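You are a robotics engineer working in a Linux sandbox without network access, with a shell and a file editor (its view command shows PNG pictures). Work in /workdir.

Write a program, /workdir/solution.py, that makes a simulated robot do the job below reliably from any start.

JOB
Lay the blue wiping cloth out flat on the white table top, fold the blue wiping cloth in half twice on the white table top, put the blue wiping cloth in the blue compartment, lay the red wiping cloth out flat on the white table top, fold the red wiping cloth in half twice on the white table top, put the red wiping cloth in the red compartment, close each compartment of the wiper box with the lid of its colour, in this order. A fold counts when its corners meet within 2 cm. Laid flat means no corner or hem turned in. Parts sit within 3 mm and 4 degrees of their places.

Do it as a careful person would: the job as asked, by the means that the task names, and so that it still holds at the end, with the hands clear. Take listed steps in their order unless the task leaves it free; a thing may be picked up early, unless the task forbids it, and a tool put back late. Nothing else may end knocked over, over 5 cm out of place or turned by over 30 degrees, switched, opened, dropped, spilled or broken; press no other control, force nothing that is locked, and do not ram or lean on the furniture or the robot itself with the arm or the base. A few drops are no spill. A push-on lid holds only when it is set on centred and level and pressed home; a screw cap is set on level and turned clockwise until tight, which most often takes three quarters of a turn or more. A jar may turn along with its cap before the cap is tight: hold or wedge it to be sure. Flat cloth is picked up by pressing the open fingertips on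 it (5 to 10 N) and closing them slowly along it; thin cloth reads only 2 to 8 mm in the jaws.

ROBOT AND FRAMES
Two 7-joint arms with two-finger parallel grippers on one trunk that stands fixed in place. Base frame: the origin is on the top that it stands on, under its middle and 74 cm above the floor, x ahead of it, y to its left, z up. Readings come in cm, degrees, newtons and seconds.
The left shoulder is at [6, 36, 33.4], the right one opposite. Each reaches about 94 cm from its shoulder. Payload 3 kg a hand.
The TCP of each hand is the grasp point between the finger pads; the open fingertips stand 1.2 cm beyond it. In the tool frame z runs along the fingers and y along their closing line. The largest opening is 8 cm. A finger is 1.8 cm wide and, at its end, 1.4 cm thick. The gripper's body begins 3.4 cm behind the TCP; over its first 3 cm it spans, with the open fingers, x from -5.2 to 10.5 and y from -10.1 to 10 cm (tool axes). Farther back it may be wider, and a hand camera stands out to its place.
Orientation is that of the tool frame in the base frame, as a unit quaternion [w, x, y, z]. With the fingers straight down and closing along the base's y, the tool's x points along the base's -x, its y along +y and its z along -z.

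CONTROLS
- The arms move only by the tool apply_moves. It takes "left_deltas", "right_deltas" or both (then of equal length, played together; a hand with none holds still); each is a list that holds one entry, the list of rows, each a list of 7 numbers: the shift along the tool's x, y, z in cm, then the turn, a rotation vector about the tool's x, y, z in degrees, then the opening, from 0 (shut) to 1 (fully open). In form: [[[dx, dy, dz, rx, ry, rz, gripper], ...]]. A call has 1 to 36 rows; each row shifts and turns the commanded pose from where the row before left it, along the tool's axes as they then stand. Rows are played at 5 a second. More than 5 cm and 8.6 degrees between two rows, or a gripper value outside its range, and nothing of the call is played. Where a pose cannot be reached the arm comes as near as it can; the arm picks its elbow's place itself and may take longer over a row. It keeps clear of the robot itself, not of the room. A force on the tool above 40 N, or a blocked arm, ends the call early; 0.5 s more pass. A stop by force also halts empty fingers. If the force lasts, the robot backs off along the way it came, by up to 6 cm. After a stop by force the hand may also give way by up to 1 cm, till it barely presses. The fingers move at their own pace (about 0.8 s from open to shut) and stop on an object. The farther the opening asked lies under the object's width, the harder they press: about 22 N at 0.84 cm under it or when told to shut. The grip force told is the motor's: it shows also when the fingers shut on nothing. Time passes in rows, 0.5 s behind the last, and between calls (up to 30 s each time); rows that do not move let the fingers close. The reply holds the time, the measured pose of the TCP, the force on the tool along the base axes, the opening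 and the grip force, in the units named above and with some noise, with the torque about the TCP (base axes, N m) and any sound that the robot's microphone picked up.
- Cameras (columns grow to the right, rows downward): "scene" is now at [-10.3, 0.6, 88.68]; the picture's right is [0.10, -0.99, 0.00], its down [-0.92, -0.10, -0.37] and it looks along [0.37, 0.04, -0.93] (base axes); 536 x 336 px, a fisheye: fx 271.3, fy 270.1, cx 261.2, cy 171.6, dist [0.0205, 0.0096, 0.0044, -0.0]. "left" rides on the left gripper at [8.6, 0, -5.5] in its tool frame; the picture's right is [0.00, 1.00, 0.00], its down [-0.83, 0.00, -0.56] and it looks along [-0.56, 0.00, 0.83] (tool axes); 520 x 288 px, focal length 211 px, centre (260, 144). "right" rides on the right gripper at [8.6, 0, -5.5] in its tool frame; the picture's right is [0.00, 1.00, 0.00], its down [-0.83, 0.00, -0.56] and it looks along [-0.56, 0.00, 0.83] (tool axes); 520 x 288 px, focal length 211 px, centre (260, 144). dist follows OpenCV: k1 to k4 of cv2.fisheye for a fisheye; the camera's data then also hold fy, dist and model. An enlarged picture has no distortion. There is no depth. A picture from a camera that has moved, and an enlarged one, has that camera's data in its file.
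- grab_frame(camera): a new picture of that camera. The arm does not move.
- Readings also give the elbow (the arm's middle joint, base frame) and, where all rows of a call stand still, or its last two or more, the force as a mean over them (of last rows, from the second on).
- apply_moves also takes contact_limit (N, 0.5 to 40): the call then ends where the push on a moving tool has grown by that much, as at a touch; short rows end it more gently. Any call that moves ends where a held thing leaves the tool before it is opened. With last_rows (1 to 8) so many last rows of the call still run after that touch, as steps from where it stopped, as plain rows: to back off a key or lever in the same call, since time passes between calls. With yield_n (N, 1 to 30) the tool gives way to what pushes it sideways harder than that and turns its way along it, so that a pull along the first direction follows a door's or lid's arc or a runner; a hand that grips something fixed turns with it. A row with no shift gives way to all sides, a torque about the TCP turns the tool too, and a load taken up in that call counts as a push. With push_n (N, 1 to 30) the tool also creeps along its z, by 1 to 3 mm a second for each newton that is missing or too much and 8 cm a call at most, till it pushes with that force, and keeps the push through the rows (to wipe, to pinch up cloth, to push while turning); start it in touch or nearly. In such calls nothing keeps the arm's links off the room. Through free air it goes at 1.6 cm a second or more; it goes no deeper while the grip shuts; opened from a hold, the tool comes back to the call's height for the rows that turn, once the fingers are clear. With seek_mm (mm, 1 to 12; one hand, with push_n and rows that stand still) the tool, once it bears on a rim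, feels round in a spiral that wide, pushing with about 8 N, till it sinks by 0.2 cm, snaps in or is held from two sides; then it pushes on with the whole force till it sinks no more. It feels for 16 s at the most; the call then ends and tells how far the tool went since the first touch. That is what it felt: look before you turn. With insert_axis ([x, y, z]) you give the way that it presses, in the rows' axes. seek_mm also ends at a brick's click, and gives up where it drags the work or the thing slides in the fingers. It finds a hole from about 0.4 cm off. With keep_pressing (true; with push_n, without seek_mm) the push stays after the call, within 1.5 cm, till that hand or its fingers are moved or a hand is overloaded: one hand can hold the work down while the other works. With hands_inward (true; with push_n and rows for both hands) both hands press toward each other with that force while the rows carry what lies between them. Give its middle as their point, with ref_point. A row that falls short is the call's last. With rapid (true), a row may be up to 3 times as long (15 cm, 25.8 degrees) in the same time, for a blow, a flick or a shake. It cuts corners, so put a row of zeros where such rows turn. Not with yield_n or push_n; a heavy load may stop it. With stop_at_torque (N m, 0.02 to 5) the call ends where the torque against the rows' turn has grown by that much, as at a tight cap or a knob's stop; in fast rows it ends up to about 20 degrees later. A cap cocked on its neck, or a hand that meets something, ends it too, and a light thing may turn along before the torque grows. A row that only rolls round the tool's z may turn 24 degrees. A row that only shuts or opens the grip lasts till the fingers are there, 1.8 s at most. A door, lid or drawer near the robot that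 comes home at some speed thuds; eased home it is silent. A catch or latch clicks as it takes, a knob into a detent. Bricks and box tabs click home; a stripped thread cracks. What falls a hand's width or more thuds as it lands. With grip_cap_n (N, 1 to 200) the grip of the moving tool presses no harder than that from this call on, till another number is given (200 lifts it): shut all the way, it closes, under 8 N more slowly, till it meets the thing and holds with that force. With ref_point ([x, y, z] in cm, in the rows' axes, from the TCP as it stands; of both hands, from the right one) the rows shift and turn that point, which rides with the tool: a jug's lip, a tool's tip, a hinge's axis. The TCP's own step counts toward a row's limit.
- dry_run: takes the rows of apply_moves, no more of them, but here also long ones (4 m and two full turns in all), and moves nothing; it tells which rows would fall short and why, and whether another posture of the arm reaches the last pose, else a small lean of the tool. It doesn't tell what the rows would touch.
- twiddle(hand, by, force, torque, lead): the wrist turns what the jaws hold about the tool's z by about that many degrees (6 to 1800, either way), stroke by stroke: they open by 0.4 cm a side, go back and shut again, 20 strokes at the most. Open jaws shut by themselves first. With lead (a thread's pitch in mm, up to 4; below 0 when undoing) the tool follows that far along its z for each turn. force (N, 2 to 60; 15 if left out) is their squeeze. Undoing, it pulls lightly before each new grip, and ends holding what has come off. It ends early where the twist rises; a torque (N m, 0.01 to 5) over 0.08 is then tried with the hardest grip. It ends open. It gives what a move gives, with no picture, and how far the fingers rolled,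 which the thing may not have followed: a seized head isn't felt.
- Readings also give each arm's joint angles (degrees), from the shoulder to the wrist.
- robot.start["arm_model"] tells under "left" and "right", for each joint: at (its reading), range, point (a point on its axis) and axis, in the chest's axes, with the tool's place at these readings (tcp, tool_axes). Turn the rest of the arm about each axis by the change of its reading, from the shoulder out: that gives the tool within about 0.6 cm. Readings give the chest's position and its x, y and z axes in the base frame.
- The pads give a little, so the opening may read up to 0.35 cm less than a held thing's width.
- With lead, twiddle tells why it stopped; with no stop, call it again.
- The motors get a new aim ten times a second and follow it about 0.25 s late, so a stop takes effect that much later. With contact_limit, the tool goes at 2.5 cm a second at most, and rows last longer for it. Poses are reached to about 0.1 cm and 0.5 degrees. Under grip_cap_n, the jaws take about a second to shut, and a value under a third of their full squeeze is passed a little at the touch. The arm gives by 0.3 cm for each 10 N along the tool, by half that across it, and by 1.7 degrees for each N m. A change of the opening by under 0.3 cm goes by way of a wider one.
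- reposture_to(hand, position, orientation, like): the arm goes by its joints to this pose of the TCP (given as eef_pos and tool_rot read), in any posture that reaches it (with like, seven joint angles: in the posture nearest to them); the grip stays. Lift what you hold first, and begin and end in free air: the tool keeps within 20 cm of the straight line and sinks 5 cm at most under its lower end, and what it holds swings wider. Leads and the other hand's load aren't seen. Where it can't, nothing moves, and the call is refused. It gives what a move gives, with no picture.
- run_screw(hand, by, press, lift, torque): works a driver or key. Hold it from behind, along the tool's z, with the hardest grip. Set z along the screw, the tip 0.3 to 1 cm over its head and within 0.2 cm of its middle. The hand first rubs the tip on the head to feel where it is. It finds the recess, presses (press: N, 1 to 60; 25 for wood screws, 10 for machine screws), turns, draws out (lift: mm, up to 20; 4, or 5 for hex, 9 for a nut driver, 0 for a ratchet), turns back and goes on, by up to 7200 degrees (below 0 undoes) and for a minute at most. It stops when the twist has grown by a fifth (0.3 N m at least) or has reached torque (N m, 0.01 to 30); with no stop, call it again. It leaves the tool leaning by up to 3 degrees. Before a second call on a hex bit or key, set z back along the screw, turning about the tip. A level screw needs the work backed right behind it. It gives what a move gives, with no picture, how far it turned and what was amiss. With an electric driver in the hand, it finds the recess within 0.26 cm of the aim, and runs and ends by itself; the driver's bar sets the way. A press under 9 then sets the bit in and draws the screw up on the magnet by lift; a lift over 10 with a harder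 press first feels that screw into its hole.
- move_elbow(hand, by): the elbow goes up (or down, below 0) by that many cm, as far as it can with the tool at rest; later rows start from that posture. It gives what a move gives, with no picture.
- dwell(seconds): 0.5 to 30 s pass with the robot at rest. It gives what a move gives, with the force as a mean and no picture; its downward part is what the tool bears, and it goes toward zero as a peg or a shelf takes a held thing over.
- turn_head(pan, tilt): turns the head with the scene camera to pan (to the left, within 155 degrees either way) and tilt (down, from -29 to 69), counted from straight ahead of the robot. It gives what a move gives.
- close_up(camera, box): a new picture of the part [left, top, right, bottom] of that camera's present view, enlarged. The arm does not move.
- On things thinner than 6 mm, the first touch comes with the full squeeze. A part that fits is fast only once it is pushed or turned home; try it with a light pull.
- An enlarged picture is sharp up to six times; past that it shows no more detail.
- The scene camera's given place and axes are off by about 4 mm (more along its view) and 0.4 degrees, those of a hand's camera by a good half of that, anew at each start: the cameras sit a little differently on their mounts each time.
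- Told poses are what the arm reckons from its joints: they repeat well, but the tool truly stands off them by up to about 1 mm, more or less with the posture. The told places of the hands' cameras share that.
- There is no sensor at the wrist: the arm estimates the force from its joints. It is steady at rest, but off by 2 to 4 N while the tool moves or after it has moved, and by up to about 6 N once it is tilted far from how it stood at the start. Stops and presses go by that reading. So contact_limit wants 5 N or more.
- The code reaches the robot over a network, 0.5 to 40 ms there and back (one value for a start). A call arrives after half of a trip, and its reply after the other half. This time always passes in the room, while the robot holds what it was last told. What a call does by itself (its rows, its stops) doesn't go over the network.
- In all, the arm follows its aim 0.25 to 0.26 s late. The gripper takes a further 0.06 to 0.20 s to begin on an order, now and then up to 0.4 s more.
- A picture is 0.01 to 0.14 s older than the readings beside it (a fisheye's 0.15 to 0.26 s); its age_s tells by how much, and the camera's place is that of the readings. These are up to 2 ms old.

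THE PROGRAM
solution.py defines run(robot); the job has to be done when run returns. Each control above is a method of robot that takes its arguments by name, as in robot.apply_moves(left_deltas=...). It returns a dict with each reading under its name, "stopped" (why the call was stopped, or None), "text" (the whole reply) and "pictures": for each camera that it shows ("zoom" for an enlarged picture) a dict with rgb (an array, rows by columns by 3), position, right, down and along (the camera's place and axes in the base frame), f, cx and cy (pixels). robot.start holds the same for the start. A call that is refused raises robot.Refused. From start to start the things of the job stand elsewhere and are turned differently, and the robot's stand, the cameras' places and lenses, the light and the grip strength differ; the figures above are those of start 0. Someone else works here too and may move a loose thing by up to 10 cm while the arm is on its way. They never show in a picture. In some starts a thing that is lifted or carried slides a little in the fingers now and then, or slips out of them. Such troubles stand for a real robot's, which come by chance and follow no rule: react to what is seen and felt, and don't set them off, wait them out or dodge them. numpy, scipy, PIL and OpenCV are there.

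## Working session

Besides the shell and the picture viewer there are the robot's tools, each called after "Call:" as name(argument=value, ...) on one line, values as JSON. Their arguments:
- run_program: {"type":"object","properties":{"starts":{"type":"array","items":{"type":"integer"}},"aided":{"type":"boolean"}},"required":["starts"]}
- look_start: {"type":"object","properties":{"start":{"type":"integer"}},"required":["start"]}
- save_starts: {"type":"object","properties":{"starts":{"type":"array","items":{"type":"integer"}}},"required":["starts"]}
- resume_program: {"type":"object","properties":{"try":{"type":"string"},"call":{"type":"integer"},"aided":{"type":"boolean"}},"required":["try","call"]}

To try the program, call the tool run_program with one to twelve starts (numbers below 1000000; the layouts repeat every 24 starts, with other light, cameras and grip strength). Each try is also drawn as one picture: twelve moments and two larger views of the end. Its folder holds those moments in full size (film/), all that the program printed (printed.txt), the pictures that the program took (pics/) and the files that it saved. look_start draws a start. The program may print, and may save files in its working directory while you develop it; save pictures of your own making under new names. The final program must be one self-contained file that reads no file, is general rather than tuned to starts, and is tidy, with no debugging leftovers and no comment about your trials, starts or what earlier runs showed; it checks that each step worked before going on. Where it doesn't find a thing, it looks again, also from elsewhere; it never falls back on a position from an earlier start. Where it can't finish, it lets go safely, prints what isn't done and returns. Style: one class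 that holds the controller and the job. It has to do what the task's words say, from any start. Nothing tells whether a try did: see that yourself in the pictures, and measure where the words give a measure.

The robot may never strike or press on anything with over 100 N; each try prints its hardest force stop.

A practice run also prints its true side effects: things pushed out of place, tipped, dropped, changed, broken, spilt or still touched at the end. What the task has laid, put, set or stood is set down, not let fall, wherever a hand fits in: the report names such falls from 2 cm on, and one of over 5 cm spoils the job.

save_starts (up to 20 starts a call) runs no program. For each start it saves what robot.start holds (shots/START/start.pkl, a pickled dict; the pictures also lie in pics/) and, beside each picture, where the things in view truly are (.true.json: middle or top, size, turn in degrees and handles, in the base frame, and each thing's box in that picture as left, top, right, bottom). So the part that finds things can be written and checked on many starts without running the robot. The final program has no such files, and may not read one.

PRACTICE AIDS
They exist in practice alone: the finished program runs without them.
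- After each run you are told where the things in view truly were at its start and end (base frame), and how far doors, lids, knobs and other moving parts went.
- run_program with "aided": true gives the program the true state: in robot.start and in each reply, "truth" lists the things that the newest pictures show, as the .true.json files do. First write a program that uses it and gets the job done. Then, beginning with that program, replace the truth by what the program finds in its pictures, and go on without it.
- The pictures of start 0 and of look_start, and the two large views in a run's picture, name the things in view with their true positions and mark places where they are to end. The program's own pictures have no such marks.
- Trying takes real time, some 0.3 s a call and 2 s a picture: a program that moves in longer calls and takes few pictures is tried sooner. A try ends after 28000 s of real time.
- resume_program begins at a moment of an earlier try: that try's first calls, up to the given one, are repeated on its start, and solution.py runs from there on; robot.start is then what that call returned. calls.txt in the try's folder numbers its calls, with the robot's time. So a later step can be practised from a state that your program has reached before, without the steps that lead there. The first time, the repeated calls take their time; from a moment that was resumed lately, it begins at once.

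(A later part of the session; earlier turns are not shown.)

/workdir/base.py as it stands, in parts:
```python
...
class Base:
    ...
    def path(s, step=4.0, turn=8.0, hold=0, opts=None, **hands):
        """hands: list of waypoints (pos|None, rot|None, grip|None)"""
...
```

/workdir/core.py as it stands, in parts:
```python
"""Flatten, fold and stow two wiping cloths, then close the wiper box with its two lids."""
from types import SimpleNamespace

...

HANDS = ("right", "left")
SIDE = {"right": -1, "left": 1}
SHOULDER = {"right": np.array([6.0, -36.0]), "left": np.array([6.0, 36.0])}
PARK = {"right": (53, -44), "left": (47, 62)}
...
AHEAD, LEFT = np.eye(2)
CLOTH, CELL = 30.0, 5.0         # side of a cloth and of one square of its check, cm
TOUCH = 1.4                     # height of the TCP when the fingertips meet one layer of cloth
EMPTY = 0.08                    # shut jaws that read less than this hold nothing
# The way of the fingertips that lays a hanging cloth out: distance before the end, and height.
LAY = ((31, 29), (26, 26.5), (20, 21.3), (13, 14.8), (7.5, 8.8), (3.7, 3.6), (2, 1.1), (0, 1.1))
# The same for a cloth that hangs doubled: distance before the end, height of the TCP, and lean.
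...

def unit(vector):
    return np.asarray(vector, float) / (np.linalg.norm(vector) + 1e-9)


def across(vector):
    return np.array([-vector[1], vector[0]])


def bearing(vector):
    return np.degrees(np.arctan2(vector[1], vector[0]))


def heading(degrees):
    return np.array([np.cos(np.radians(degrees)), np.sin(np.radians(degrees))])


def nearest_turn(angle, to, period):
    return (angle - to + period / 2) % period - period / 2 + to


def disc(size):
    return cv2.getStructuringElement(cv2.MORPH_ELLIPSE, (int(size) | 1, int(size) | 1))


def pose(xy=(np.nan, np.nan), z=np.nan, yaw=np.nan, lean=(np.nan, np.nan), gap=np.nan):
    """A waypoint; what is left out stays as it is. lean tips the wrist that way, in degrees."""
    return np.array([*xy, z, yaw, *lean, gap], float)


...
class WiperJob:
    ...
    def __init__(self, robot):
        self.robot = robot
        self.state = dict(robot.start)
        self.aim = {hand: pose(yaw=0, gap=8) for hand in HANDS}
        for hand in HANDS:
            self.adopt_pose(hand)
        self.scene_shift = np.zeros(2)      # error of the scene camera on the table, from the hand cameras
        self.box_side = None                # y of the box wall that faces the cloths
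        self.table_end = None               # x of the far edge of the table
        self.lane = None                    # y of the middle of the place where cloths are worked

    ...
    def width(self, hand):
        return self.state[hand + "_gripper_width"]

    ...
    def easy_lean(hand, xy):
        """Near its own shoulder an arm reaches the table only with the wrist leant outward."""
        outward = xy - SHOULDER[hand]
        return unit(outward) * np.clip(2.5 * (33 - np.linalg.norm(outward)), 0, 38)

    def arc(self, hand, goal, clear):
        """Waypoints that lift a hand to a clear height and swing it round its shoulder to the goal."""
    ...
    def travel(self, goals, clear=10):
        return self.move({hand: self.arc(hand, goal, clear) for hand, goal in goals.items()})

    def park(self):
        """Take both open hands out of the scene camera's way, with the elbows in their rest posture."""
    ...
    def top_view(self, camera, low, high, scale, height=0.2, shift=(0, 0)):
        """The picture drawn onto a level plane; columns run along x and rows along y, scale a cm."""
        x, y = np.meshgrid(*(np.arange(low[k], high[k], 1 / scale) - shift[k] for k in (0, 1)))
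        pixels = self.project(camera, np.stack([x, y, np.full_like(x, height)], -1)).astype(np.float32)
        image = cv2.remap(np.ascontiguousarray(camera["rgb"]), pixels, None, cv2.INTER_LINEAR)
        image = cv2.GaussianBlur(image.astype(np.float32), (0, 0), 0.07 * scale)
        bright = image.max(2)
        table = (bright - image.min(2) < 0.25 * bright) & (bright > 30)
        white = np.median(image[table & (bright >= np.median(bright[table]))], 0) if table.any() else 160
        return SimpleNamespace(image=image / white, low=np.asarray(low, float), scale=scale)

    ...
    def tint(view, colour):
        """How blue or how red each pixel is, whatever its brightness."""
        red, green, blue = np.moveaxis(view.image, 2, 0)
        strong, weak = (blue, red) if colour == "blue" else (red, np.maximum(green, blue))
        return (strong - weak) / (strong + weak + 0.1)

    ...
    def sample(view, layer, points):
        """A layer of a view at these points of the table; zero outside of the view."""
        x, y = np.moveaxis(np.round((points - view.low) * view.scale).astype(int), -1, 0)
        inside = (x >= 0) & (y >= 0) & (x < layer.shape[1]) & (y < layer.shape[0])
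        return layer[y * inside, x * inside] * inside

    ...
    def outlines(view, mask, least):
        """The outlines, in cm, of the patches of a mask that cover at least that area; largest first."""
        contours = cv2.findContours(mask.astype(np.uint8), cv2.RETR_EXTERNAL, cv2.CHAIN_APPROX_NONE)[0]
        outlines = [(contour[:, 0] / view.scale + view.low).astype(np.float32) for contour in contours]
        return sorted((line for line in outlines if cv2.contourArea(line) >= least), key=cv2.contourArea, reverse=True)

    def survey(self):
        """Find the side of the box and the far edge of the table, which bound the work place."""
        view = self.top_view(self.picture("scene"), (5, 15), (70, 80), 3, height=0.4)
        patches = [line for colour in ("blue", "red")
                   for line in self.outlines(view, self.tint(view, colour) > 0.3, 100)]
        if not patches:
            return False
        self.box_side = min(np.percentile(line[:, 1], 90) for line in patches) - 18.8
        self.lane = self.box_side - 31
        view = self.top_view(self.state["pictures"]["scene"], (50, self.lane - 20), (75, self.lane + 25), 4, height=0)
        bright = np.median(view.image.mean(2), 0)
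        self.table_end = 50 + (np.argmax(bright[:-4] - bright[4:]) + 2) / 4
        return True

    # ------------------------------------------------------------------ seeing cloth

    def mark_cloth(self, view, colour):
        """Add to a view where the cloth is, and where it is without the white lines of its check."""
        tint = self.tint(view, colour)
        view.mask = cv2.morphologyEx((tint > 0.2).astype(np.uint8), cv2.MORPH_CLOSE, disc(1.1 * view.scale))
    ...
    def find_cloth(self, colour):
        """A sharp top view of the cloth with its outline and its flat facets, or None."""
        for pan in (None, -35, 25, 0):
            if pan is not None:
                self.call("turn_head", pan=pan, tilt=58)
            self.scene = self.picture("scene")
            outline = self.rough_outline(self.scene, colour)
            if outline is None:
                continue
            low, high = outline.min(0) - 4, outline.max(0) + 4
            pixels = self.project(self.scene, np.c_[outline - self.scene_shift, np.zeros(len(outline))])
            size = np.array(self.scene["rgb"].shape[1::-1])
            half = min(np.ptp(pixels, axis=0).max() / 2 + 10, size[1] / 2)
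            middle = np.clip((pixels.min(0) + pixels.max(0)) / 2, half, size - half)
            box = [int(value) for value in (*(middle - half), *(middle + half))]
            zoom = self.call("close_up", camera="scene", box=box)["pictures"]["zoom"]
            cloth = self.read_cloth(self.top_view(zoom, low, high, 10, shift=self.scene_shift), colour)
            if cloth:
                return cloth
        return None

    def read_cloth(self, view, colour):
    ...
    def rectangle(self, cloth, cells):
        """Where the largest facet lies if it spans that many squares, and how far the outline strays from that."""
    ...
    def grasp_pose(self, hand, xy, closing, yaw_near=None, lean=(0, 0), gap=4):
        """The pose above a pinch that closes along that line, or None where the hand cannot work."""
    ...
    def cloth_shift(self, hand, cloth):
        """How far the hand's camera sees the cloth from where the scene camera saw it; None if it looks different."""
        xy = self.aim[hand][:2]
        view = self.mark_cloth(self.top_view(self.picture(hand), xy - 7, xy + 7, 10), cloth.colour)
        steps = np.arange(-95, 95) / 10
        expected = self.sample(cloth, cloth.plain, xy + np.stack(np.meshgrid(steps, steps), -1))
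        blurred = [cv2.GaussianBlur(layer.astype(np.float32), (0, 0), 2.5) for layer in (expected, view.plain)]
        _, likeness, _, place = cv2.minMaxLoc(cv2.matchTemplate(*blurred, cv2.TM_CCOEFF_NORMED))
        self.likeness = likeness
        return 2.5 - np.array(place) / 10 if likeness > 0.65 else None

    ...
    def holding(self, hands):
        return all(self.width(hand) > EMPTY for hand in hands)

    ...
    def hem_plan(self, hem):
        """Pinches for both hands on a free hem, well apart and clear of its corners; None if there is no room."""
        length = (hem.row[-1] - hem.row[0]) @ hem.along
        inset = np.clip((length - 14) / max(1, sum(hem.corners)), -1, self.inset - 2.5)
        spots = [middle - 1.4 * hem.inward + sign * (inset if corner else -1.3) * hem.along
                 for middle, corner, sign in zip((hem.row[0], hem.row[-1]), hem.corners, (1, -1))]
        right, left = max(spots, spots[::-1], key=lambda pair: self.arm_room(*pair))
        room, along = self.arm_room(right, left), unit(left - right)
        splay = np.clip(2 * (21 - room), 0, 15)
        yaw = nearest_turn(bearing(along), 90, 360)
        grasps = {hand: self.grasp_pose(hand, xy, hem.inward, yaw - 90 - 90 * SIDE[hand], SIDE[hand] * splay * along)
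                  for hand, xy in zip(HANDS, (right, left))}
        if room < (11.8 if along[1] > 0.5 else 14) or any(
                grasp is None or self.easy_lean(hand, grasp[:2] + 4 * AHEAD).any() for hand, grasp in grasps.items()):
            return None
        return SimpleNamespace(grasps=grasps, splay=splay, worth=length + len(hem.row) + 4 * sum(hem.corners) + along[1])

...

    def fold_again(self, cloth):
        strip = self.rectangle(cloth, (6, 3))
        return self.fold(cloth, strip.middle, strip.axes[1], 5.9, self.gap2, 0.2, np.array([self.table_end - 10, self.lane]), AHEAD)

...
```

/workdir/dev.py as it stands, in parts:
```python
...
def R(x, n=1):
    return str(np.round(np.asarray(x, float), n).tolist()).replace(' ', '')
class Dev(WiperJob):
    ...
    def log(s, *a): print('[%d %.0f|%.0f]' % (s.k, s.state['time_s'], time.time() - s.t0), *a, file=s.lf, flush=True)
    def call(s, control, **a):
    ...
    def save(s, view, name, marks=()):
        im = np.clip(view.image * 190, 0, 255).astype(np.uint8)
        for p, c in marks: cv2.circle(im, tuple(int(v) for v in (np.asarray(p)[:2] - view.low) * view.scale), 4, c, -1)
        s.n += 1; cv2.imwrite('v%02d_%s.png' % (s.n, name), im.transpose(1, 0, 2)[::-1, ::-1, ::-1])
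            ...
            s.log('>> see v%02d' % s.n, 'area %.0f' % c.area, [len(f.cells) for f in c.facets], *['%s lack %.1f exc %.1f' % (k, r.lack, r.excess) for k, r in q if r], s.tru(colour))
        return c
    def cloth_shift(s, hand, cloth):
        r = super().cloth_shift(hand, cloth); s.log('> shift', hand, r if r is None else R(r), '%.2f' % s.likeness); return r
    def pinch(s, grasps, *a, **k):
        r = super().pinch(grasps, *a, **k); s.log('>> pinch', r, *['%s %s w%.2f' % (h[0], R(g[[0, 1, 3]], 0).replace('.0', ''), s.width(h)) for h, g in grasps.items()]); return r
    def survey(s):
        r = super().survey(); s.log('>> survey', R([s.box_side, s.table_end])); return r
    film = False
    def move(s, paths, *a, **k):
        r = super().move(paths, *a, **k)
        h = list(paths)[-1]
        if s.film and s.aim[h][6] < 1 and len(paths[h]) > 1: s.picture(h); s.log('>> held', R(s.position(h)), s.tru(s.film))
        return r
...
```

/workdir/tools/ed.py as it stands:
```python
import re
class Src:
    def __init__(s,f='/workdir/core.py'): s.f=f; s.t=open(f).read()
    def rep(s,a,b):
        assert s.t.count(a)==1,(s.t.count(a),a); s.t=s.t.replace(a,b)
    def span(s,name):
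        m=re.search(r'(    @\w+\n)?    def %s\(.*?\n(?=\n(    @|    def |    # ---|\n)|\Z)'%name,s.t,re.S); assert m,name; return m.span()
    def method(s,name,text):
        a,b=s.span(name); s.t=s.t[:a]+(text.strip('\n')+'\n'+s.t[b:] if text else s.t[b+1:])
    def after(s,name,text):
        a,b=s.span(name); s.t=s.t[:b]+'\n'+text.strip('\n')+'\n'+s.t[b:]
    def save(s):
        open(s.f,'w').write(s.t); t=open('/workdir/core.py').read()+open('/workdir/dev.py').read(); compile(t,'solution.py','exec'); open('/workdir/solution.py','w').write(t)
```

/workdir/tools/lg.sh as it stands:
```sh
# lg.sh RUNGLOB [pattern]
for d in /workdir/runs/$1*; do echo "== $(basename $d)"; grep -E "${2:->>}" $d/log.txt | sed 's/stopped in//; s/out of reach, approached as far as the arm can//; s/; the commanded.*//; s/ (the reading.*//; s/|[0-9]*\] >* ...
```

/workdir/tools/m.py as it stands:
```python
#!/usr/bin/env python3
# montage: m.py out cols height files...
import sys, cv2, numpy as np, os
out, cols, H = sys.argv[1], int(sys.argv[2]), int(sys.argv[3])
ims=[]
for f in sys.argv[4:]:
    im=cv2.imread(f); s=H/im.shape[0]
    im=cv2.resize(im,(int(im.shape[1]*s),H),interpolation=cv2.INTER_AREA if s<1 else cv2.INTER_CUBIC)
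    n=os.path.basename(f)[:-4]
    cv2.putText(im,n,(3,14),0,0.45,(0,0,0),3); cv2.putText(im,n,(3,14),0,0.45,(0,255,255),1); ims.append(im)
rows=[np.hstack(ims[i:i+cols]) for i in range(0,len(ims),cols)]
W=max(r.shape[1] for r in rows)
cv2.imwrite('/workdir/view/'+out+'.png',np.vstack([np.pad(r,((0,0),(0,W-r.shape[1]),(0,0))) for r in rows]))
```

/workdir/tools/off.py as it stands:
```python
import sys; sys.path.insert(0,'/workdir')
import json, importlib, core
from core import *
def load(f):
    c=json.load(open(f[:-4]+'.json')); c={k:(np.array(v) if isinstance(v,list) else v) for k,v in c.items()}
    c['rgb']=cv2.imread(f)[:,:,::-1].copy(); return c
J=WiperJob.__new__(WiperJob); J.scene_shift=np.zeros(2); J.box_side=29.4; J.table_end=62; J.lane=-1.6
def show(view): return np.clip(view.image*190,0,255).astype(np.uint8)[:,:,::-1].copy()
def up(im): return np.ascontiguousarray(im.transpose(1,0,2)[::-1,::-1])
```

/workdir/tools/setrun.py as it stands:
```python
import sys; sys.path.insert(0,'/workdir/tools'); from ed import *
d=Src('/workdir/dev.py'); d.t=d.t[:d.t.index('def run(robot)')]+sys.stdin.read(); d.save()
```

```bash
cd /workdir && tail -3 runs/024_start0/calls.txt | cut -c1-150; grep -n "^ *112" runs/023_start0/calls.txt | cut -c1-150
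python3 - <<'E'
import sys; sys.path.insert(0,'tools')
from ed import *
s=Src()
s.rep('''TOUCH = 1.4 ''','''OPENING, RIM, PITCH = 18.4, 5.0, 19.6       # a compartment: inner side, wall height, distance to the other one
LID, LID_TOP, PLUG = 19.0, 1.0, 0.6         # a lid: side, height of its plate, depth of the plug under it
TOUCH = 1.4 ''')
s.rep('''        self.lane = None  ''','''        self.seats = {}                     # where each compartment was last seen
        self.hand_error = np.zeros(3)       # error of the left hand's camera along its own axes
        self.scene = None                   # the newest picture of the scene camera
        self.lane = None  ''')
s.rep("self.inset - 2.5","2")
s.method('picture','''
    def picture(self, name):
        camera = dict(self.call("grab_frame", camera=name)["pictures"][name])
        if name == "left":
            camera["position"] = camera["position"] + self.hand_error @ [camera[k] for k in ("right", "down", "along")]
        return camera
''')
s.method('survey','''
    def survey(self):
        """Take a scene picture; find the box and the far edge of the table in it, which bound the work place."""
        self.scene = self.picture("scene")
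        view = self.top_view(self.scene, (5, 10), (70, 80), 3, 0.4, self.scene_shift)
        floors = [[np.percentile(line, 90, axis=0) - OPENING / 2 + 0.2
                   for line in self.outlines(view, self.painted(view, colour), 150)] for colour in COLOURS]
        pairs = [(blue, red) for blue in floors[0] for red in floors[1] if np.linalg.norm(blue - red - PITCH * AHEAD) < 5]
        if not pairs:
            return False
        self.seats = {colour: SimpleNamespace(middle=middle, angle=0.0) for colour, middle in zip(COLOURS, pairs[0])}
        self.box_side = min(middle[1] for middle in pairs[0]) - PITCH / 2
        self.lane = self.box_side - 31
        if self.table_end is None:
            view = self.top_view(self.scene, (50, self.lane - 20), (75, self.lane + 25), 4, height=0)
            bright = np.median(view.image.mean(2), 0)
            self.table_end = 50 + (np.argmax(bright[:-4] - bright[4:]) + 2) / 4
        return True
''')
s.after('tint','''
    def painted(self, view, colour):
        """Where a view has the full colour, with lettering and thin lines closed over."""
        mask = cv2.morphologyEx((self.tint(view, colour) > 0.3).astype(np.uint8), cv2.MORPH_CLOSE, disc(1.1 * view.scale))
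        return cv2.morphologyEx(mask, cv2.MORPH_OPEN, disc(1.5 * view.scale))
''')
s.rep('HANDS = ("right", "left")\n','HANDS = ("right", "left")\nCOLOURS = ("blue", "red")\n')
s.rep("self.gap2","7")
s.after('fold_again','''
    def stow(self, cloth):
        """Lift the folded cloth by its spine, draw it over the wall and lay it down in its compartment."""
        seat = self.find_seat(cloth.colour)
        if not seat:
            return False
        pad = self.rectangle(cloth, (3, 3))
        spine = max(*pad.axes, *-pad.axes, key=lambda axis: axis[0])
        lean = np.linalg.norm(self.easy_lean("left", seat.middle))
        grasp = self.grasp_pose("left", pad.middle + 6.1 * spine, spine, -90, -lean * across(spine), gap=4.6)
        if grasp is None or not self.pinch({"left": grasp}, cloth, thickness=0.4 + lean / 100):
            return False
        way = across(heading(seat.angle))
        lift = [pose(pad.middle, 14), pose(seat.middle - 24 * way, 19, seat.angle, lean * heading(seat.angle))]
        lay = [pose(seat.middle + ahead * way, z) for ahead, z in STOW_LAY]
        if not (self.move({"left": lift}, step=3, hold=3) and self.holding(["left"])):
            return False
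        self.move({"left": lay}, step=2)
        return self.move({"left": [pose(gap=3), pose(), pose(seat.middle + 5.6 * way), pose(z=12)]}, step=2)

    # ------------------------------------------------------------------ box and lids

    def fit_square(self, view, layer, middle, angle, side):
        """Settle a square onto the edges where a layer falls off outward; None unless they are all there."""
        turns, alongs = (grid.ravel() for grid in np.meshgrid(range(0, 360, 90), np.linspace(-7, 7, 11), indexing="ij"))
        for reach in (2.5, 1.0, 0.5):
            outward, sideways = heading(angle + turns).T, heading(angle + turns + 90).T
            depths = np.arange(-reach, reach, 0.025)
            points = middle + (side / 2 + depths[:, None, None]) * outward + alongs[:, None] * sideways
            profiles = np.mean([self.sample(view, layer, points + slide * sideways) for slide in np.arange(-0.6, 0.7, 0.1)], 0)
            falls = profiles[:-8] - profiles[8:]
            offsets = depths[falls.argmax(0) + 4]
            effects = np.c_[outward, -np.radians(alongs), np.full(len(turns), 0.5)]
            change = np.zeros(4)
            for tolerance in (2, 1, 0.5, 0.25, 0.12, 0.06, 0.06):
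                weights = 1 / np.hypot(tolerance, offsets - effects @ change)
                change = np.linalg.lstsq(effects * weights[:, None], offsets * weights, rcond=None)[0]
            middle, angle, side = middle + change[:2], angle + change[2], side + change[3]
        seen = (np.abs(offsets - effects @ change) < 0.2) & (falls.max(0) > 0.04)
        return SimpleNamespace(middle=middle, angle=angle, side=side) if seen.reshape(4, -1).mean(1).min() > 0.5 else None

    def look_down(self, xy, z=21, yaw=0):
        """A picture of the left hand's camera from straight above that point."""
        self.move({"left": self.arc("left", pose(xy + 4 * heading(yaw), z, yaw, 34 * heading(yaw), 8), 15)}, hold=2)
        return self.picture("left")

    def read_seat(self, camera, guess):
        """The opening of a compartment, which is darker than its rim."""
        view = self.top_view(camera, guess.middle - 14, guess.middle + 14, 20, RIM)
        seat = self.fit_square(view, -view.image.min(2), guess.middle, guess.angle, OPENING)
        return seat if seat and abs(seat.side - OPENING) < 0.6 else None

    def squares_in_sight(self, camera, colour, height):
        """Rough places of what looks like a lid or a compartment of that colour, with the handle's turn if it has one."""
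        view = self.top_view(camera, (0, self.lane + 10), (self.table_end + 10, self.lane + 100), 5, height)
        dark = (view.image.max(2) < 0.6) & (np.ptp(view.image, axis=2) < 0.12)
        bars = [cv2.minAreaRect(line) for line in self.outlines(view, cv2.erode(dark.astype(np.uint8), disc(3)), 3)]
        squares = []
        for outline in self.outlines(view, self.painted(view, colour), 150):
            middle, sides, angle = cv2.minAreaRect(outline)
            handles = [turn + 90 * (size[0] < size[1]) for centre, size, turn in bars
                       if np.linalg.norm(np.subtract(centre, middle)) < 4 and 4 < max(size) < 11]
            if 16 < min(sides) and max(sides) < 25:
                squares.append(SimpleNamespace(middle=np.array(middle), has_handle=bool(handles), side=np.mean(sides),
                                               angle=nearest_turn(angle, handles[0] if handles else 0, 90)))
        return squares

    def search(self, colour, has_handle):
        """Look over the box and what lies beside it, from one place after the other."""
        for x, y in ((36, 24), (28, 38), (46, 36), (36, 8)):
            camera = self.look_down(np.array([x, self.box_side + y]), 38)
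            yield from (square for square in self.squares_in_sight(camera, colour, 1) if square.has_handle == has_handle)

    def find_seat(self, colour):
        """The exact place of an open compartment, or None."""
        for guess in chain([self.seats[colour]], self.search(colour, False)):
            seat = self.read_seat(self.look_down(guess.middle), guess)
            if seat:
                self.seats[colour] = seat
                return seat
        return None

    def calibrate(self):
        """See one compartment from opposite turns of the hand: what differs is the error of its camera."""
        seat = self.find_seat("blue")
        cameras = [self.look_down(seat.middle, yaw=yaw) for yaw in (90, -90)] if seat else []
        seen = [self.read_seat(camera, seat) for camera in cameras]
        if seen and all(seen):
            error = (seen[1].middle - seen[0].middle) / 2
            nearer = (cameras[0]["position"][2] - RIM) * (1 - 2 * OPENING / (seen[0].side + seen[1].side))
            self.hand_error += [error @ cameras[0]["right"][:2], error @ cameras[0]["down"][:2], nearer]

    def read_lid(self, camera, colour):
        """The lid under the camera, with the height of its plate from how large it looks."""
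        lids = [square for square in self.squares_in_sight(camera, colour, 3) if square.has_handle]
        if not lids:
            return None
        view = self.top_view(camera, lids[0].middle - 15, lids[0].middle + 15, 20, 3)
        chroma = view.image[..., 2 * (colour == "blue")] - view.image[..., 1]
        lid = self.fit_square(view, chroma, lids[0].middle, lids[0].angle, lids[0].side)
        if lid:
            place = camera["position"] + (np.r_[lid.middle, 3] - camera["position"]) * LID / lid.side
            lid.middle, lid.top = place[:2], place[2]
        return lid

    def find_lid(self, colour, near=None):
        """The exact place of a lid, seen from straight above it, or None."""
        for lid in chain(filter(None, [near]), self.search(colour, True)):
            for _ in range(3):
                above = lid.middle
                lid = self.read_lid(self.look_down(above), colour)
                if not lid:
                    break
                if np.linalg.norm(lid.middle - above) < 3:
                    return lid
        return None

    def lid_grip(self, place, top, gap):
        """The pose on the handle of a lid that lies there; the wrist leans along the handle, away from the shoulder."""
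        yaw = nearest_turn(place.angle, bearing(place.middle - SHOULDER["left"]) - 10, 180)
        return pose(place.middle, top + 1.9, yaw, 27 * heading(yaw), gap)

    def place_lid(self, lid, seat):
        """Take a lid by its handle and let its plug down into the compartment."""
        grip, home = self.lid_grip(lid, lid.top, 5), self.lid_grip(seat, RIM + LID_TOP - PLUG, 0)
        above = np.array([0, 0, 1, 0, 0, 0, 0])
        clear = home[2] + 5
        if not (self.travel({"left": grip + 6 * above}, 15) and self.move({"left": [grip]}, step=2, contact_limit=12)):
            return False
        self.move({"left": [pose(gap=0)]})
        if not 1 < self.width("left") < 2.5:
            return False
        self.move({"left": self.arc("left", home + 5 * above, clear)}, step=2.5)
        self.move({"left": [home + 1.2 * above]}, step=1.5, hold=2)
        self.move({"left": [home - 0.3 * above]}, step=0.15, contact_limit=10)
        return True

    def close(self, colour):
        lid = None
        seat = self.find_seat(colour)
        for _ in range(2):
            lid = self.find_lid(colour, lid)
            if np.linalg.norm(lid.middle - seat.middle) < 0.2:
                return True
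            self.place_lid(lid, seat)
            self.move({"left": [pose(gap=5), pose(), pose(z=15)]}, step=2)
            lid = seat
''')
s.rep("from types","from itertools import chain\nfrom types")
s.rep('''

def unit(''','''# The way of the TCP that lays a folded cloth into a compartment: distance past its middle, and height.
STOW_LAY = ((-13, 17), (-6, 14), (-1.5, 10), (2.5, 6), (4.6, 3.4))


def unit(''')
s.t=s.t.replace('25))# The way','25))\n# The way')
s.rep("self.top_view(self.picture(hand), xy - 7, xy + 7, 10)","self.top_view(self.picture(hand), xy - 7, xy + 7, 10, cloth.height)")
s.rep("low=np.asarray(low, float), scale=scale)","low=np.asarray(low, float), scale=scale, height=height)")
s.rep("cloth = self.read_cloth(self.top_view(zoom, low, high, 10, shift=self.scene_shift), colour)",
"""height = np.interp(cv2.contourArea(outline), [230, 430, 800], [1.0, 0.5, 0.2])
            cloth = self.read_cloth(self.top_view(zoom, low, high, 10, height, self.scene_shift), colour)""")
s.save()
d=Src('/workdir/dev.py')
d.rep("    film = False\n",'''    def tt(s, n):
        t = s.truth.get(n); return '%s %s yaw %s tilt %s' % (n, R(t.get('centre', t.get('top'))), t['yaw'], t.get('tilt')) if t else ''
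    def read_seat(s, camera, guess):
        r = super().read_seat(camera, guess); s.log('>> seat', r and R([*r.middle, r.angle, r.side], 2), s.tt('wiper box')); return r
    def read_lid(s, camera, colour):
        r = super().read_lid(camera, colour); s.log('>> lid', r and R([*r.middle, r.angle, r.top], 2), s.tt(colour + ' lid'), s.tt('wiper box')); return r
    def calibrate(s):
        super().calibrate(); s.log('>> calib', R(s.hand_error, 2))
    film = False
''')
d.save()
E
python3 tools/setrun.py <<'E'
def run(robot):
    s = Dev(robot); s.park(); s.survey(); s.calibrate(); s.close('blue'); s.close('red')
E
python3 - <<'E'
import sys; sys.path.insert(0,'tools')
from off import *
import time
L=lambda n: load(f'runs/024_start0/pics/{n}_left.png')
for n,m in ((151,(49.5,37.5)),(153,(27,40.5)),(174,(47,40.5))):
    t=time.time(); print(J.read_seat(L(n),SimpleNamespace(middle=np.array(m),angle=3.)),time.time()-t)
print(J.read_lid(L(144),'red'),J.read_lid(L(149),'blue'),J.read_lid(L(153),'blue'))
for n in (151,153,174): print([J.squares_in_sight(L(n),c,1) for c in COLOURS])
import glob
for f in sorted(glob.glob('runs/0[12]*/pics/00[1-6]_scene.png'))[::2]:
    J.picture=lambda n: load(f); J.table_end=None
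    print(f,J.survey(),[np.round(v.middle,1) for v in J.seats.values()],J.box_side,J.table_end)
E
```

```text
142 219.2 s apply_moves
143 220.9 s apply_moves
144 220.9 s grab_frame
112:112 176.7 s close_up
namespace(middle=array([48.29132711, 38.78923046]), angle=np.float64(-0.3777258877095844), side=np.float64(18.592174621237604)) 0.0801241397857666
namespace(middle=array([28.68899175, 38.85279459]), angle=np.float64(-0.5169865060029509), side=np.float64(18.638334157654537)) 0.06690001487731934
namespace(middle=array([48.39774948, 39.17525736]), angle=np.float64(0.03954160153152486), side=np.float64(18.601054786657766)) 0.06618404388427734
None None namespace(middle=array([23.99121688, 61.75908659]), angle=np.float64(180.55405838351902), side=np.float64(17.90696821815311), top=np.float64(1.405649142053072))
[[namespace(middle=array([47.3999939 , 38.89999771]), has_handle=False, side=np.float64(18.499996185302734), angle=0.0)], [namespace(middle=array([47.21705246, 64.18480682]), has_handle=True, side=np.float64(19.193906784057617), angle=176.9335174560547)]]
[[namespace(middle=array([23.79999924, 62.        ]), has_handle=True, side=np.float64(18.999999046325684), angle=180.0)], [namespace(middle=array([28.70000076, 38.79999924]), has_handle=False, side=np.float64(17.5), angle=0.0)]]
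[[namespace(middle=array([48.39029312, 39.38630295]), has_handle=False, side=np.float64(17.797411918640137), angle=0.7073221206665039)], [namespace(middle=array([47.24898529, 64.19338989]), has_handle=True, side=np.float64(19.16476345062256), angle=176.9471206665039)]]
runs/019_start0/pics/004_scene.png True [array([48.3, 39. ], dtype=float32), array([28.3, 39. ], dtype=float32)] 29.2 62.25
runs/019_start1/pics/005_scene.png True [array([48.3, 39.3], dtype=float32), array([28.7, 39. ], dtype=float32)] 29.2 62.25
runs/019_start2/pics/005_scene.png True [array([48. , 39.7], dtype=float32), array([28. , 39.3], dtype=float32)] 29.533333 62.0
runs/019_start3/pics/005_scene.png True [array([48.3, 37.7], dtype=float32), array([28.7, 37.7], dtype=float32)] 27.866669 62.0
runs/019_start4/pics/005_scene.png True [array([49. , 39.7], dtype=float32), array([29. , 39.3], dtype=float32)] 29.533333 62.5
runs/019_start5/pics/005_scene.png True [array([48. , 40.3], dtype=float32), array([28.3, 40. ], dtype=float32)] 30.2 62.25
runs/020_start1/pics/004_scene.png True [array([48.3, 39.3], dtype=float32), array([28.7, 39. ], dtype=float32)] 29.2 62.25
runs/020_start2/pics/005_scene.png True [array([48. , 39.7], dtype=float32), array([28. , 39.3], dtype=float32)] 29.533333 62.0
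runs/020_start3/pics/005_scene.png True [array([48.3, 37.7], dtype=float32), array([28.7, 37.7], dtype=float32)] 27.866669 62.0
runs/020_start4/pics/005_scene.png True [array([49. , 39.7], dtype=float32), array([29. , 39.3], dtype=float32)] 29.533333 62.5
runs/020_start5/pics/005_scene.png True [array([48. , 40.3], dtype=float32), array([28.3, 40. ], dtype=float32)] 30.2 62.25
runs/020_start7/pics/005_scene.png True [array([47.7, 40. ], dtype=float32), array([27.7, 40. ], dtype=float32)] 30.2 61.5
runs/020_start8/pics/005_scene.png True [array([49.3, 39.3], dtype=float32), array([29.3, 39. ], dtype=float32)] 29.2 63.25
runs/020_start9/pics/005_scene.png True [array([48.7, 39.3], dtype=float32), array([28.7, 39. ], dtype=float32)] 29.2 62.25
```

```bash
cd /workdir && python3 - <<'E'
import sys; sys.path.insert(0,'tools')
from off import *
np.set_printoptions(precision=2,suppress=True,linewidth=220)
L=lambda n: load(f'runs/024_start0/pics/{n}_left.png')
for n,cx in ((151,48.3),(153,28.7)):
    v=J.top_view(L(n),(cx-13,26),(cx+13,52),20,5); g=v.image.min(2)
    for nm,p,lo in (('x',g[200:320].mean(0),cx-13),('y',g[:,150:230].mean(1),26)):
        d=np.gradient(p); i=[k for k in range(2,len(d)-2) if abs(d[k])>0.008 and abs(d[k])==np.abs(d[k-2:k+3]).max()]
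        print(n,nm,[(round(lo+k/20,2),round(float(d[k]),3)) for k in i if abs(k-260)>130])
for n,c,m in ((144,'red',(47.07,63.9)),(149,'blue',(23.8,61.7))):
    v=J.top_view(L(n),(0,10),(72,100),5,3)
    print(J.squares_in_sight(L(n),c,3))
    for dy in (0,0.5,1.5,3,7): print(dy,v.image[int((m[1]+dy-10)*5),int(m[0]*5)])
    print([np.round(np.hstack(cv2.minAreaRect(o)),1) for o in J.outlines(v,J.painted(v,c),50)])
E
```

```text
151 x [(37.8, 0.113), (39.0, -0.181), (40.35, 0.108), (40.6, -0.064), (55.85, 0.054), (56.1, -0.048), (57.6, 0.074), (58.0, 0.024), (59.55, -0.041)]
151 y [(29.15, 0.024), (29.5, -0.125), (30.5, -0.008), (30.95, 0.021), (31.15, -0.044), (46.45, 0.05), (46.65, -0.032), (47.2, 0.01), (48.1, 0.124), (48.45, -0.028), (51.7, -0.027)]
153 x [(18.9, -0.021), (19.35, -0.117), (20.8, 0.087), (21.05, -0.07), (36.3, 0.044), (36.55, -0.06), (38.0, 0.077), (39.25, -0.059)]
153 y [(29.25, 0.016), (29.55, -0.114), (31.05, 0.033), (31.3, -0.049), (46.55, 0.052), (46.8, -0.038), (48.25, 0.113), (48.5, -0.038), (49.0, -0.009), (49.95, -0.018), (50.4, -0.052), (50.6, 0.052), (50.8, -0.008)]
[namespace(middle=array([47.07, 63.9 ]), has_handle=False, side=np.float64(17.610944747924805), angle=-2.9609375)]
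0 [0.48 0.48 0.5 ]
0.5 [0.5  0.5  0.51]
1.5 [0.84 0.46 0.46]
3 [1.04 0.52 0.51]
7 [1.14 0.55 0.55]
[array([47.1, 63.9, 17.6, 17.6, 87. ]), array([33.2, 39.6, 13.6,  7.2, 90. ])]
[namespace(middle=array([24. , 61.7]), has_handle=False, side=np.float64(17.5), angle=0.0)]
0 [0.41 0.41 0.43]
0.5 [0.41 0.41 0.43]
1.5 [0.35 0.44 0.66]
3 [0.41 0.55 0.87]
7 [0.45 0.61 0.96]
[array([24. , 61.7, 17.4, 17.6, 90. ])]
```

```bash
cd /workdir && python3 - <<'E'
import sys; sys.path.insert(0,'tools')
from ed import *
s=Src()
s.method('squares_in_sight','''
    def squares_in_sight(self, camera, colour, height):
        """Rough places of the squares of that colour: a lid, turned as its dark handle is, or a compartment."""
        view = self.top_view(camera, (0, self.lane + 10), (self.table_end + 10, self.lane + 100), 5, height)
        bright, tint = view.image.max(2), self.tint(view, colour)
        centre = (np.argwhere(disc(51)) - 25) / 5
        squares = []
        for outline in self.outlines(view, self.painted(view, colour), 150):
            middle, sides, angle = cv2.minAreaRect(outline)
            levels = self.sample(view, bright, middle + centre)
            handle = centre[(levels < 0.8 * np.median(levels)) & (self.sample(view, tint, middle + centre) < 0.15)]
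            has_handle = len(handle) > 80
            bar = bearing(np.linalg.eigh(np.cov(handle.T))[1][:, 1]) if has_handle else 0
            if 16 < min(sides) and max(sides) < 25:
                squares.append(SimpleNamespace(middle=np.array(middle), angle=nearest_turn(angle, bar, 90),
                                               side=np.mean(sides), has_handle=has_handle))
        return squares
''')
s.save()
E
python3 - <<'E'
import sys; sys.path.insert(0,'tools')
from off import *
L=lambda n: load(f'runs/024_start0/pics/{n}_left.png')
print(J.read_lid(L(144),'red'),J.read_lid(L(149),'blue'),J.read_lid(L(153),'blue'))
v=J.top_view(L(144),(38,55),(56,73),1,1); print(np.round(J.tint(v,'red')[::3,::3],2))
E
```

```text
namespace(middle=array([47.05711594, 63.91580521]), angle=np.float64(176.96934831145649), side=np.float64(17.788167000188306), top=np.float64(1.2062478452836558)) namespace(middle=array([23.85590458, 61.72361033]), angle=np.float64(-179.41257930559564), side=np.float64(17.789660173507713), top=np.float64(1.2154120236557127)) namespace(middle=array([23.99121688, 61.75908659]), angle=np.float64(-179.44594161648098), side=np.float64(17.90696821815311), top=np.float64(1.405649142053072))
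[[ 0.29  0.28  0.27  0.28  0.29  0.32]
 [ 0.31  0.27  0.26  0.26  0.29  0.33]
 [ 0.3   0.27  0.24  0.22  0.26  0.07]
 [ 0.31  0.28 -0.1  -0.1  -0.1   0.33]
 [ 0.31  0.27  0.24  0.22  0.26  0.11]
 [ 0.27  0.27  0.24  0.23  0.26  0.3 ]]
```

```bash
cd /workdir && python3 - <<'E'
import sys; sys.path.insert(0,'tools')
from ed import *
s=Src()
s.method('painted','''
    def painted(self, view, colour, least):
        """Where a view has at least that much of the colour, with lettering and thin lines closed over."""
        mask = (self.tint(view, colour) > least).astype(np.uint8)
        mask = cv2.morphologyEx(mask, cv2.MORPH_CLOSE, disc(1.1 * view.scale))
        return cv2.morphologyEx(mask, cv2.MORPH_OPEN, disc(1.5 * view.scale))
''')
s.rep("for line in self.outlines(view, self.painted(view, colour), 150)","for line in self.outlines(view, self.painted(view, colour, 0.3), 150)")
s.rep("self.painted(view, colour), 150","self.painted(view, colour, 0.15), 150")
s.rep("middle + centre) < 0.15)","middle + centre) < 0.12)")
s.save()
E
```

```text
(no output)
```

Call:
resume_program(try="024_start0", call=144, aided=true)

```text
start 0: the program ran to its end; ended at 290 s after 38 calls; force stops 0; side effects: none; picture: runs/025_start0/film.png
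truly, at the start (base frame, cm): blue wiping cloth middle [46.9, -17.3, 1.9], its own corners [[46.6, -18.5, 0.1], [41.3, -10.6, 3.7], [46.6, -20.6, 1.6], [55.2, -24.3, 0.1]], 28% lying open; white table top top [19.5, 11.0, 0.0], turned 90.0 degrees; blue compartment top [48.3, 39.0, 0.4], turned 90.0 degrees; red wiping cloth middle [22.7, -24.1, 1.6], its own corners [[20.0, -35.4, 0.1], [25.0, -26.3, 0.1], [32.9, -14.7, 0.9], [12.3, -24.8, 0.1]], 31% lying open; red compartment top [28.7, 39.0, 0.4], turned 90.0 degrees; blue lid middle [23.8, 61.9, 1.8], turned -89.0 degrees; red lid middle [47.1, 64.1, 1.8], turned 87.0 degrees; wiper box middle [38.5, 39.0, 2.5], turned 90.0 degrees
truly, at the end (base frame, cm): white table top top [19.5, 11.0, 0.0], turned 90.0 degrees; red wiping cloth middle [53.1, -43.6, 2.3], its own corners [[49.8, -46.2, 0.1], [55.6, -41.8, 0.3], [58.6, -47.6, 0.1], [47.7, -43.0, 0.1]], 18% lying open; blue lid middle [48.4, 39.3, 6.1], turned -89.0 degrees; red lid middle [28.8, 39.1, 6.1], turned 90.0 degrees; wiper box middle [38.6, 39.3, 2.5], turned 91.0 degrees
```

```bash
cd /workdir && bash tools/lg.sh 025 . 200; ls runs/025_start0/pics | grep png | tr '\n' ' '; python3 tools/m.py a 4 260 $(ls runs/025_start0/pics/*_left.png | tail -11)
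```

```text
== 025_start0
[1 225]app r [52.95,-43.96,17.07] F [-0.0,-0.0,-1.0] w 4.0 q [-18,3,8,142,-1,35,-99]
[1 225]app l [46.95,62.02,16.8] F [-0.0,-1.0,1.0] w 4.0 q [-21,5,-11,140,2,35,-124]
[2 225] survey [29.0,62.0]
[3 229]app l [51.34,39.34,20.98] F [0.0,3.0,0.0] w 8.0 q [0,14,-4,118,-1,83,-3]
[4 229] seat [48.37,39.17,0.12,18.61] wiper box [38.6,39.3,2.5] yaw 91.0 tilt 0
[5 233]app l [48.39,43.27,20.94] F [-1.0,-1.0,-1.0] w 8.0 q [-8,-2,-13,141,37,60,45]
[7 239]app l [48.36,35.21,20.95] F [0.0,3.0,-0.0] w 8.0 q [6,-5,6,145,-41,55,-50]
[8 239] seat [48.58,39.24,0.03,18.61] wiper box [38.6,39.3,2.5] yaw 91.0 tilt 0
[8 239] seat [48.29,39.41,0.09,18.61] wiper box [38.6,39.3,2.5] yaw 91.0 tilt 0
[8 239] calib [0.14,0.08,0.28]
[9 243]app l [52.35,39.14,20.99] F [-0.0,0.0,0.0] w 8.0 q [-1,15,-2,115,-1,84,-3]
[10 243] seat [48.42,39.3,0.1,18.39] wiper box [38.6,39.3,2.5] yaw 91.0 tilt 0
[11 246]app l [39.94,53.09,37.87] F [-0.0,1.0,-0.0] w 8.0 q [-9,-10,-10,122,-12,101,-18]
[13 248]app l [27.84,61.88,20.85] F [0.0,1.0,-0.0] w 8.0 q [-18,-9,-21,147,-25,72,-24]
[14 248] lid [23.92,61.84,-179.41,0.93] blue lid [23.8,61.9,1.8] yaw -89.0 tilt 0 wiper box [38.6,39.3,2.5] yaw 91.0 tilt 0
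[15 250]app l [23.89,61.76,8.69] F [-2.0,1.0,0.0] w 4.99 q [-22,4,-26,158,-28,42,-23]
[16 252]app l [23.88,61.68,2.66] F [0.0,1.0,1.0] w 4.99 q [-21,17,-26,156,-24,30,-24]
[17 254]app l [23.88,61.68,2.67] F [1.0,1.0,1.0] w 1.8 q [-21,17,-26,156,-24,29,-24]
[18 258]app l [48.4,39.24,12.29] F [-1.0,3.0,-1.0] w 1.8 q [2,14,-6,132,0,61,-4]
[19 260]app l [48.36,39.22,8.53] F [1.0,-0.0,-0.0] w 1.8 q [2,19,-6,132,1,56,-4]
[20 262]app l [48.37,39.26,7.02] F [0.0,1.0,-2.0] w 1.8 q [2,21,-6,132,1,54,-4]
[21 264]app l [48.37,39.28,14.99] F [0.0,0.0,-2.0] w 4.99 q [2,11,-6,132,-0,64,-4]
[22 266]app l [52.32,39.32,21.03] F [-1.0,1.0,-0.0] w 7.94 q [2,15,-6,116,-0,83,-4]
[23 266] lid [48.45,39.24,-179.9,5.22] blue lid [48.4,39.3,6.1] yaw -89.0 tilt 0 wiper box [38.6,39.3,2.5] yaw 91.0 tilt 0
[24 268]app l [32.27,38.86,21.0] F [0.0,2.0,-1.0] w 7.94 q [2,-17,-6,155,-4,76,-2]
[25 268] seat [28.85,39.15,0.05,18.41] wiper box [38.6,39.3,2.5] yaw 91.0 tilt 0
[26 270]app l [39.93,53.17,37.94] F [-1.0,0.0,-1.0] w 7.94 q [-6,-11,-14,122,-13,101,-17]
[28 273]app l [51.09,64.01,20.89] F [-1.0,1.0,-0.0] w 7.94 q [-11,24,-17,104,-9,83,-26]
[29 273] lid [47.13,64.05,177.02,0.91] red lid [47.1,64.1,1.8] yaw 87.0 tilt 0 wiper box [38.6,39.3,2.5] yaw 91.0 tilt 0
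[30 274]app l [47.12,64.0,8.71] F [-0.0,0.0,1.0] w 5.05 q [-12,28,-18,120,-7,57,-28]
[31 277]app l [47.03,63.96,2.69] F [2.0,2.0,2.0] w 5.05 q [-14,35,-17,119,-5,51,-28]
[32 278]app l [47.03,63.96,2.7] F [1.0,2.0,2.0] w 1.8 q [-13,35,-17,119,-5,51,-28]
[33 282]app l [28.85,39.09,12.28] F [0.0,2.0,-1.0] w 1.8 q [2,-13,-9,168,-6,52,-2]
[34 284]app l [28.83,39.11,8.53] F [-1.0,2.0,-1.0] w 1.8 q [2,-4,-9,168,-5,43,-2]
[35 286]app l [28.85,39.11,7.07] F [-3.0,1.0,-0.0] w 1.8 q [2,-1,-9,168,-4,40,-2]
[36 288]app l [28.82,39.12,15.02] F [-1.0,1.0,-1.0] w 4.99 q [1,-19,-8,168,-6,58,-2]
[37 290]app l [32.84,39.1,21.06] F [-1.0,3.0,-1.0] w 8.0 q [2,-16,-7,154,-4,76,-2]
[38 290] lid [28.93,39.12,179.94,5.26] red lid [28.8,39.1,6.1] yaw 90.0 tilt 0 wiper box [38.6,39.3,2.5] yaw 91.0 tilt 0
177_left.png 179_scene.png 181_left.png 183_left.png 186_left.png 188_left.png 190_left.png 192_left.png 203_left.png 205_left.png 207_left.png 209_left.png 219_left.png 
```

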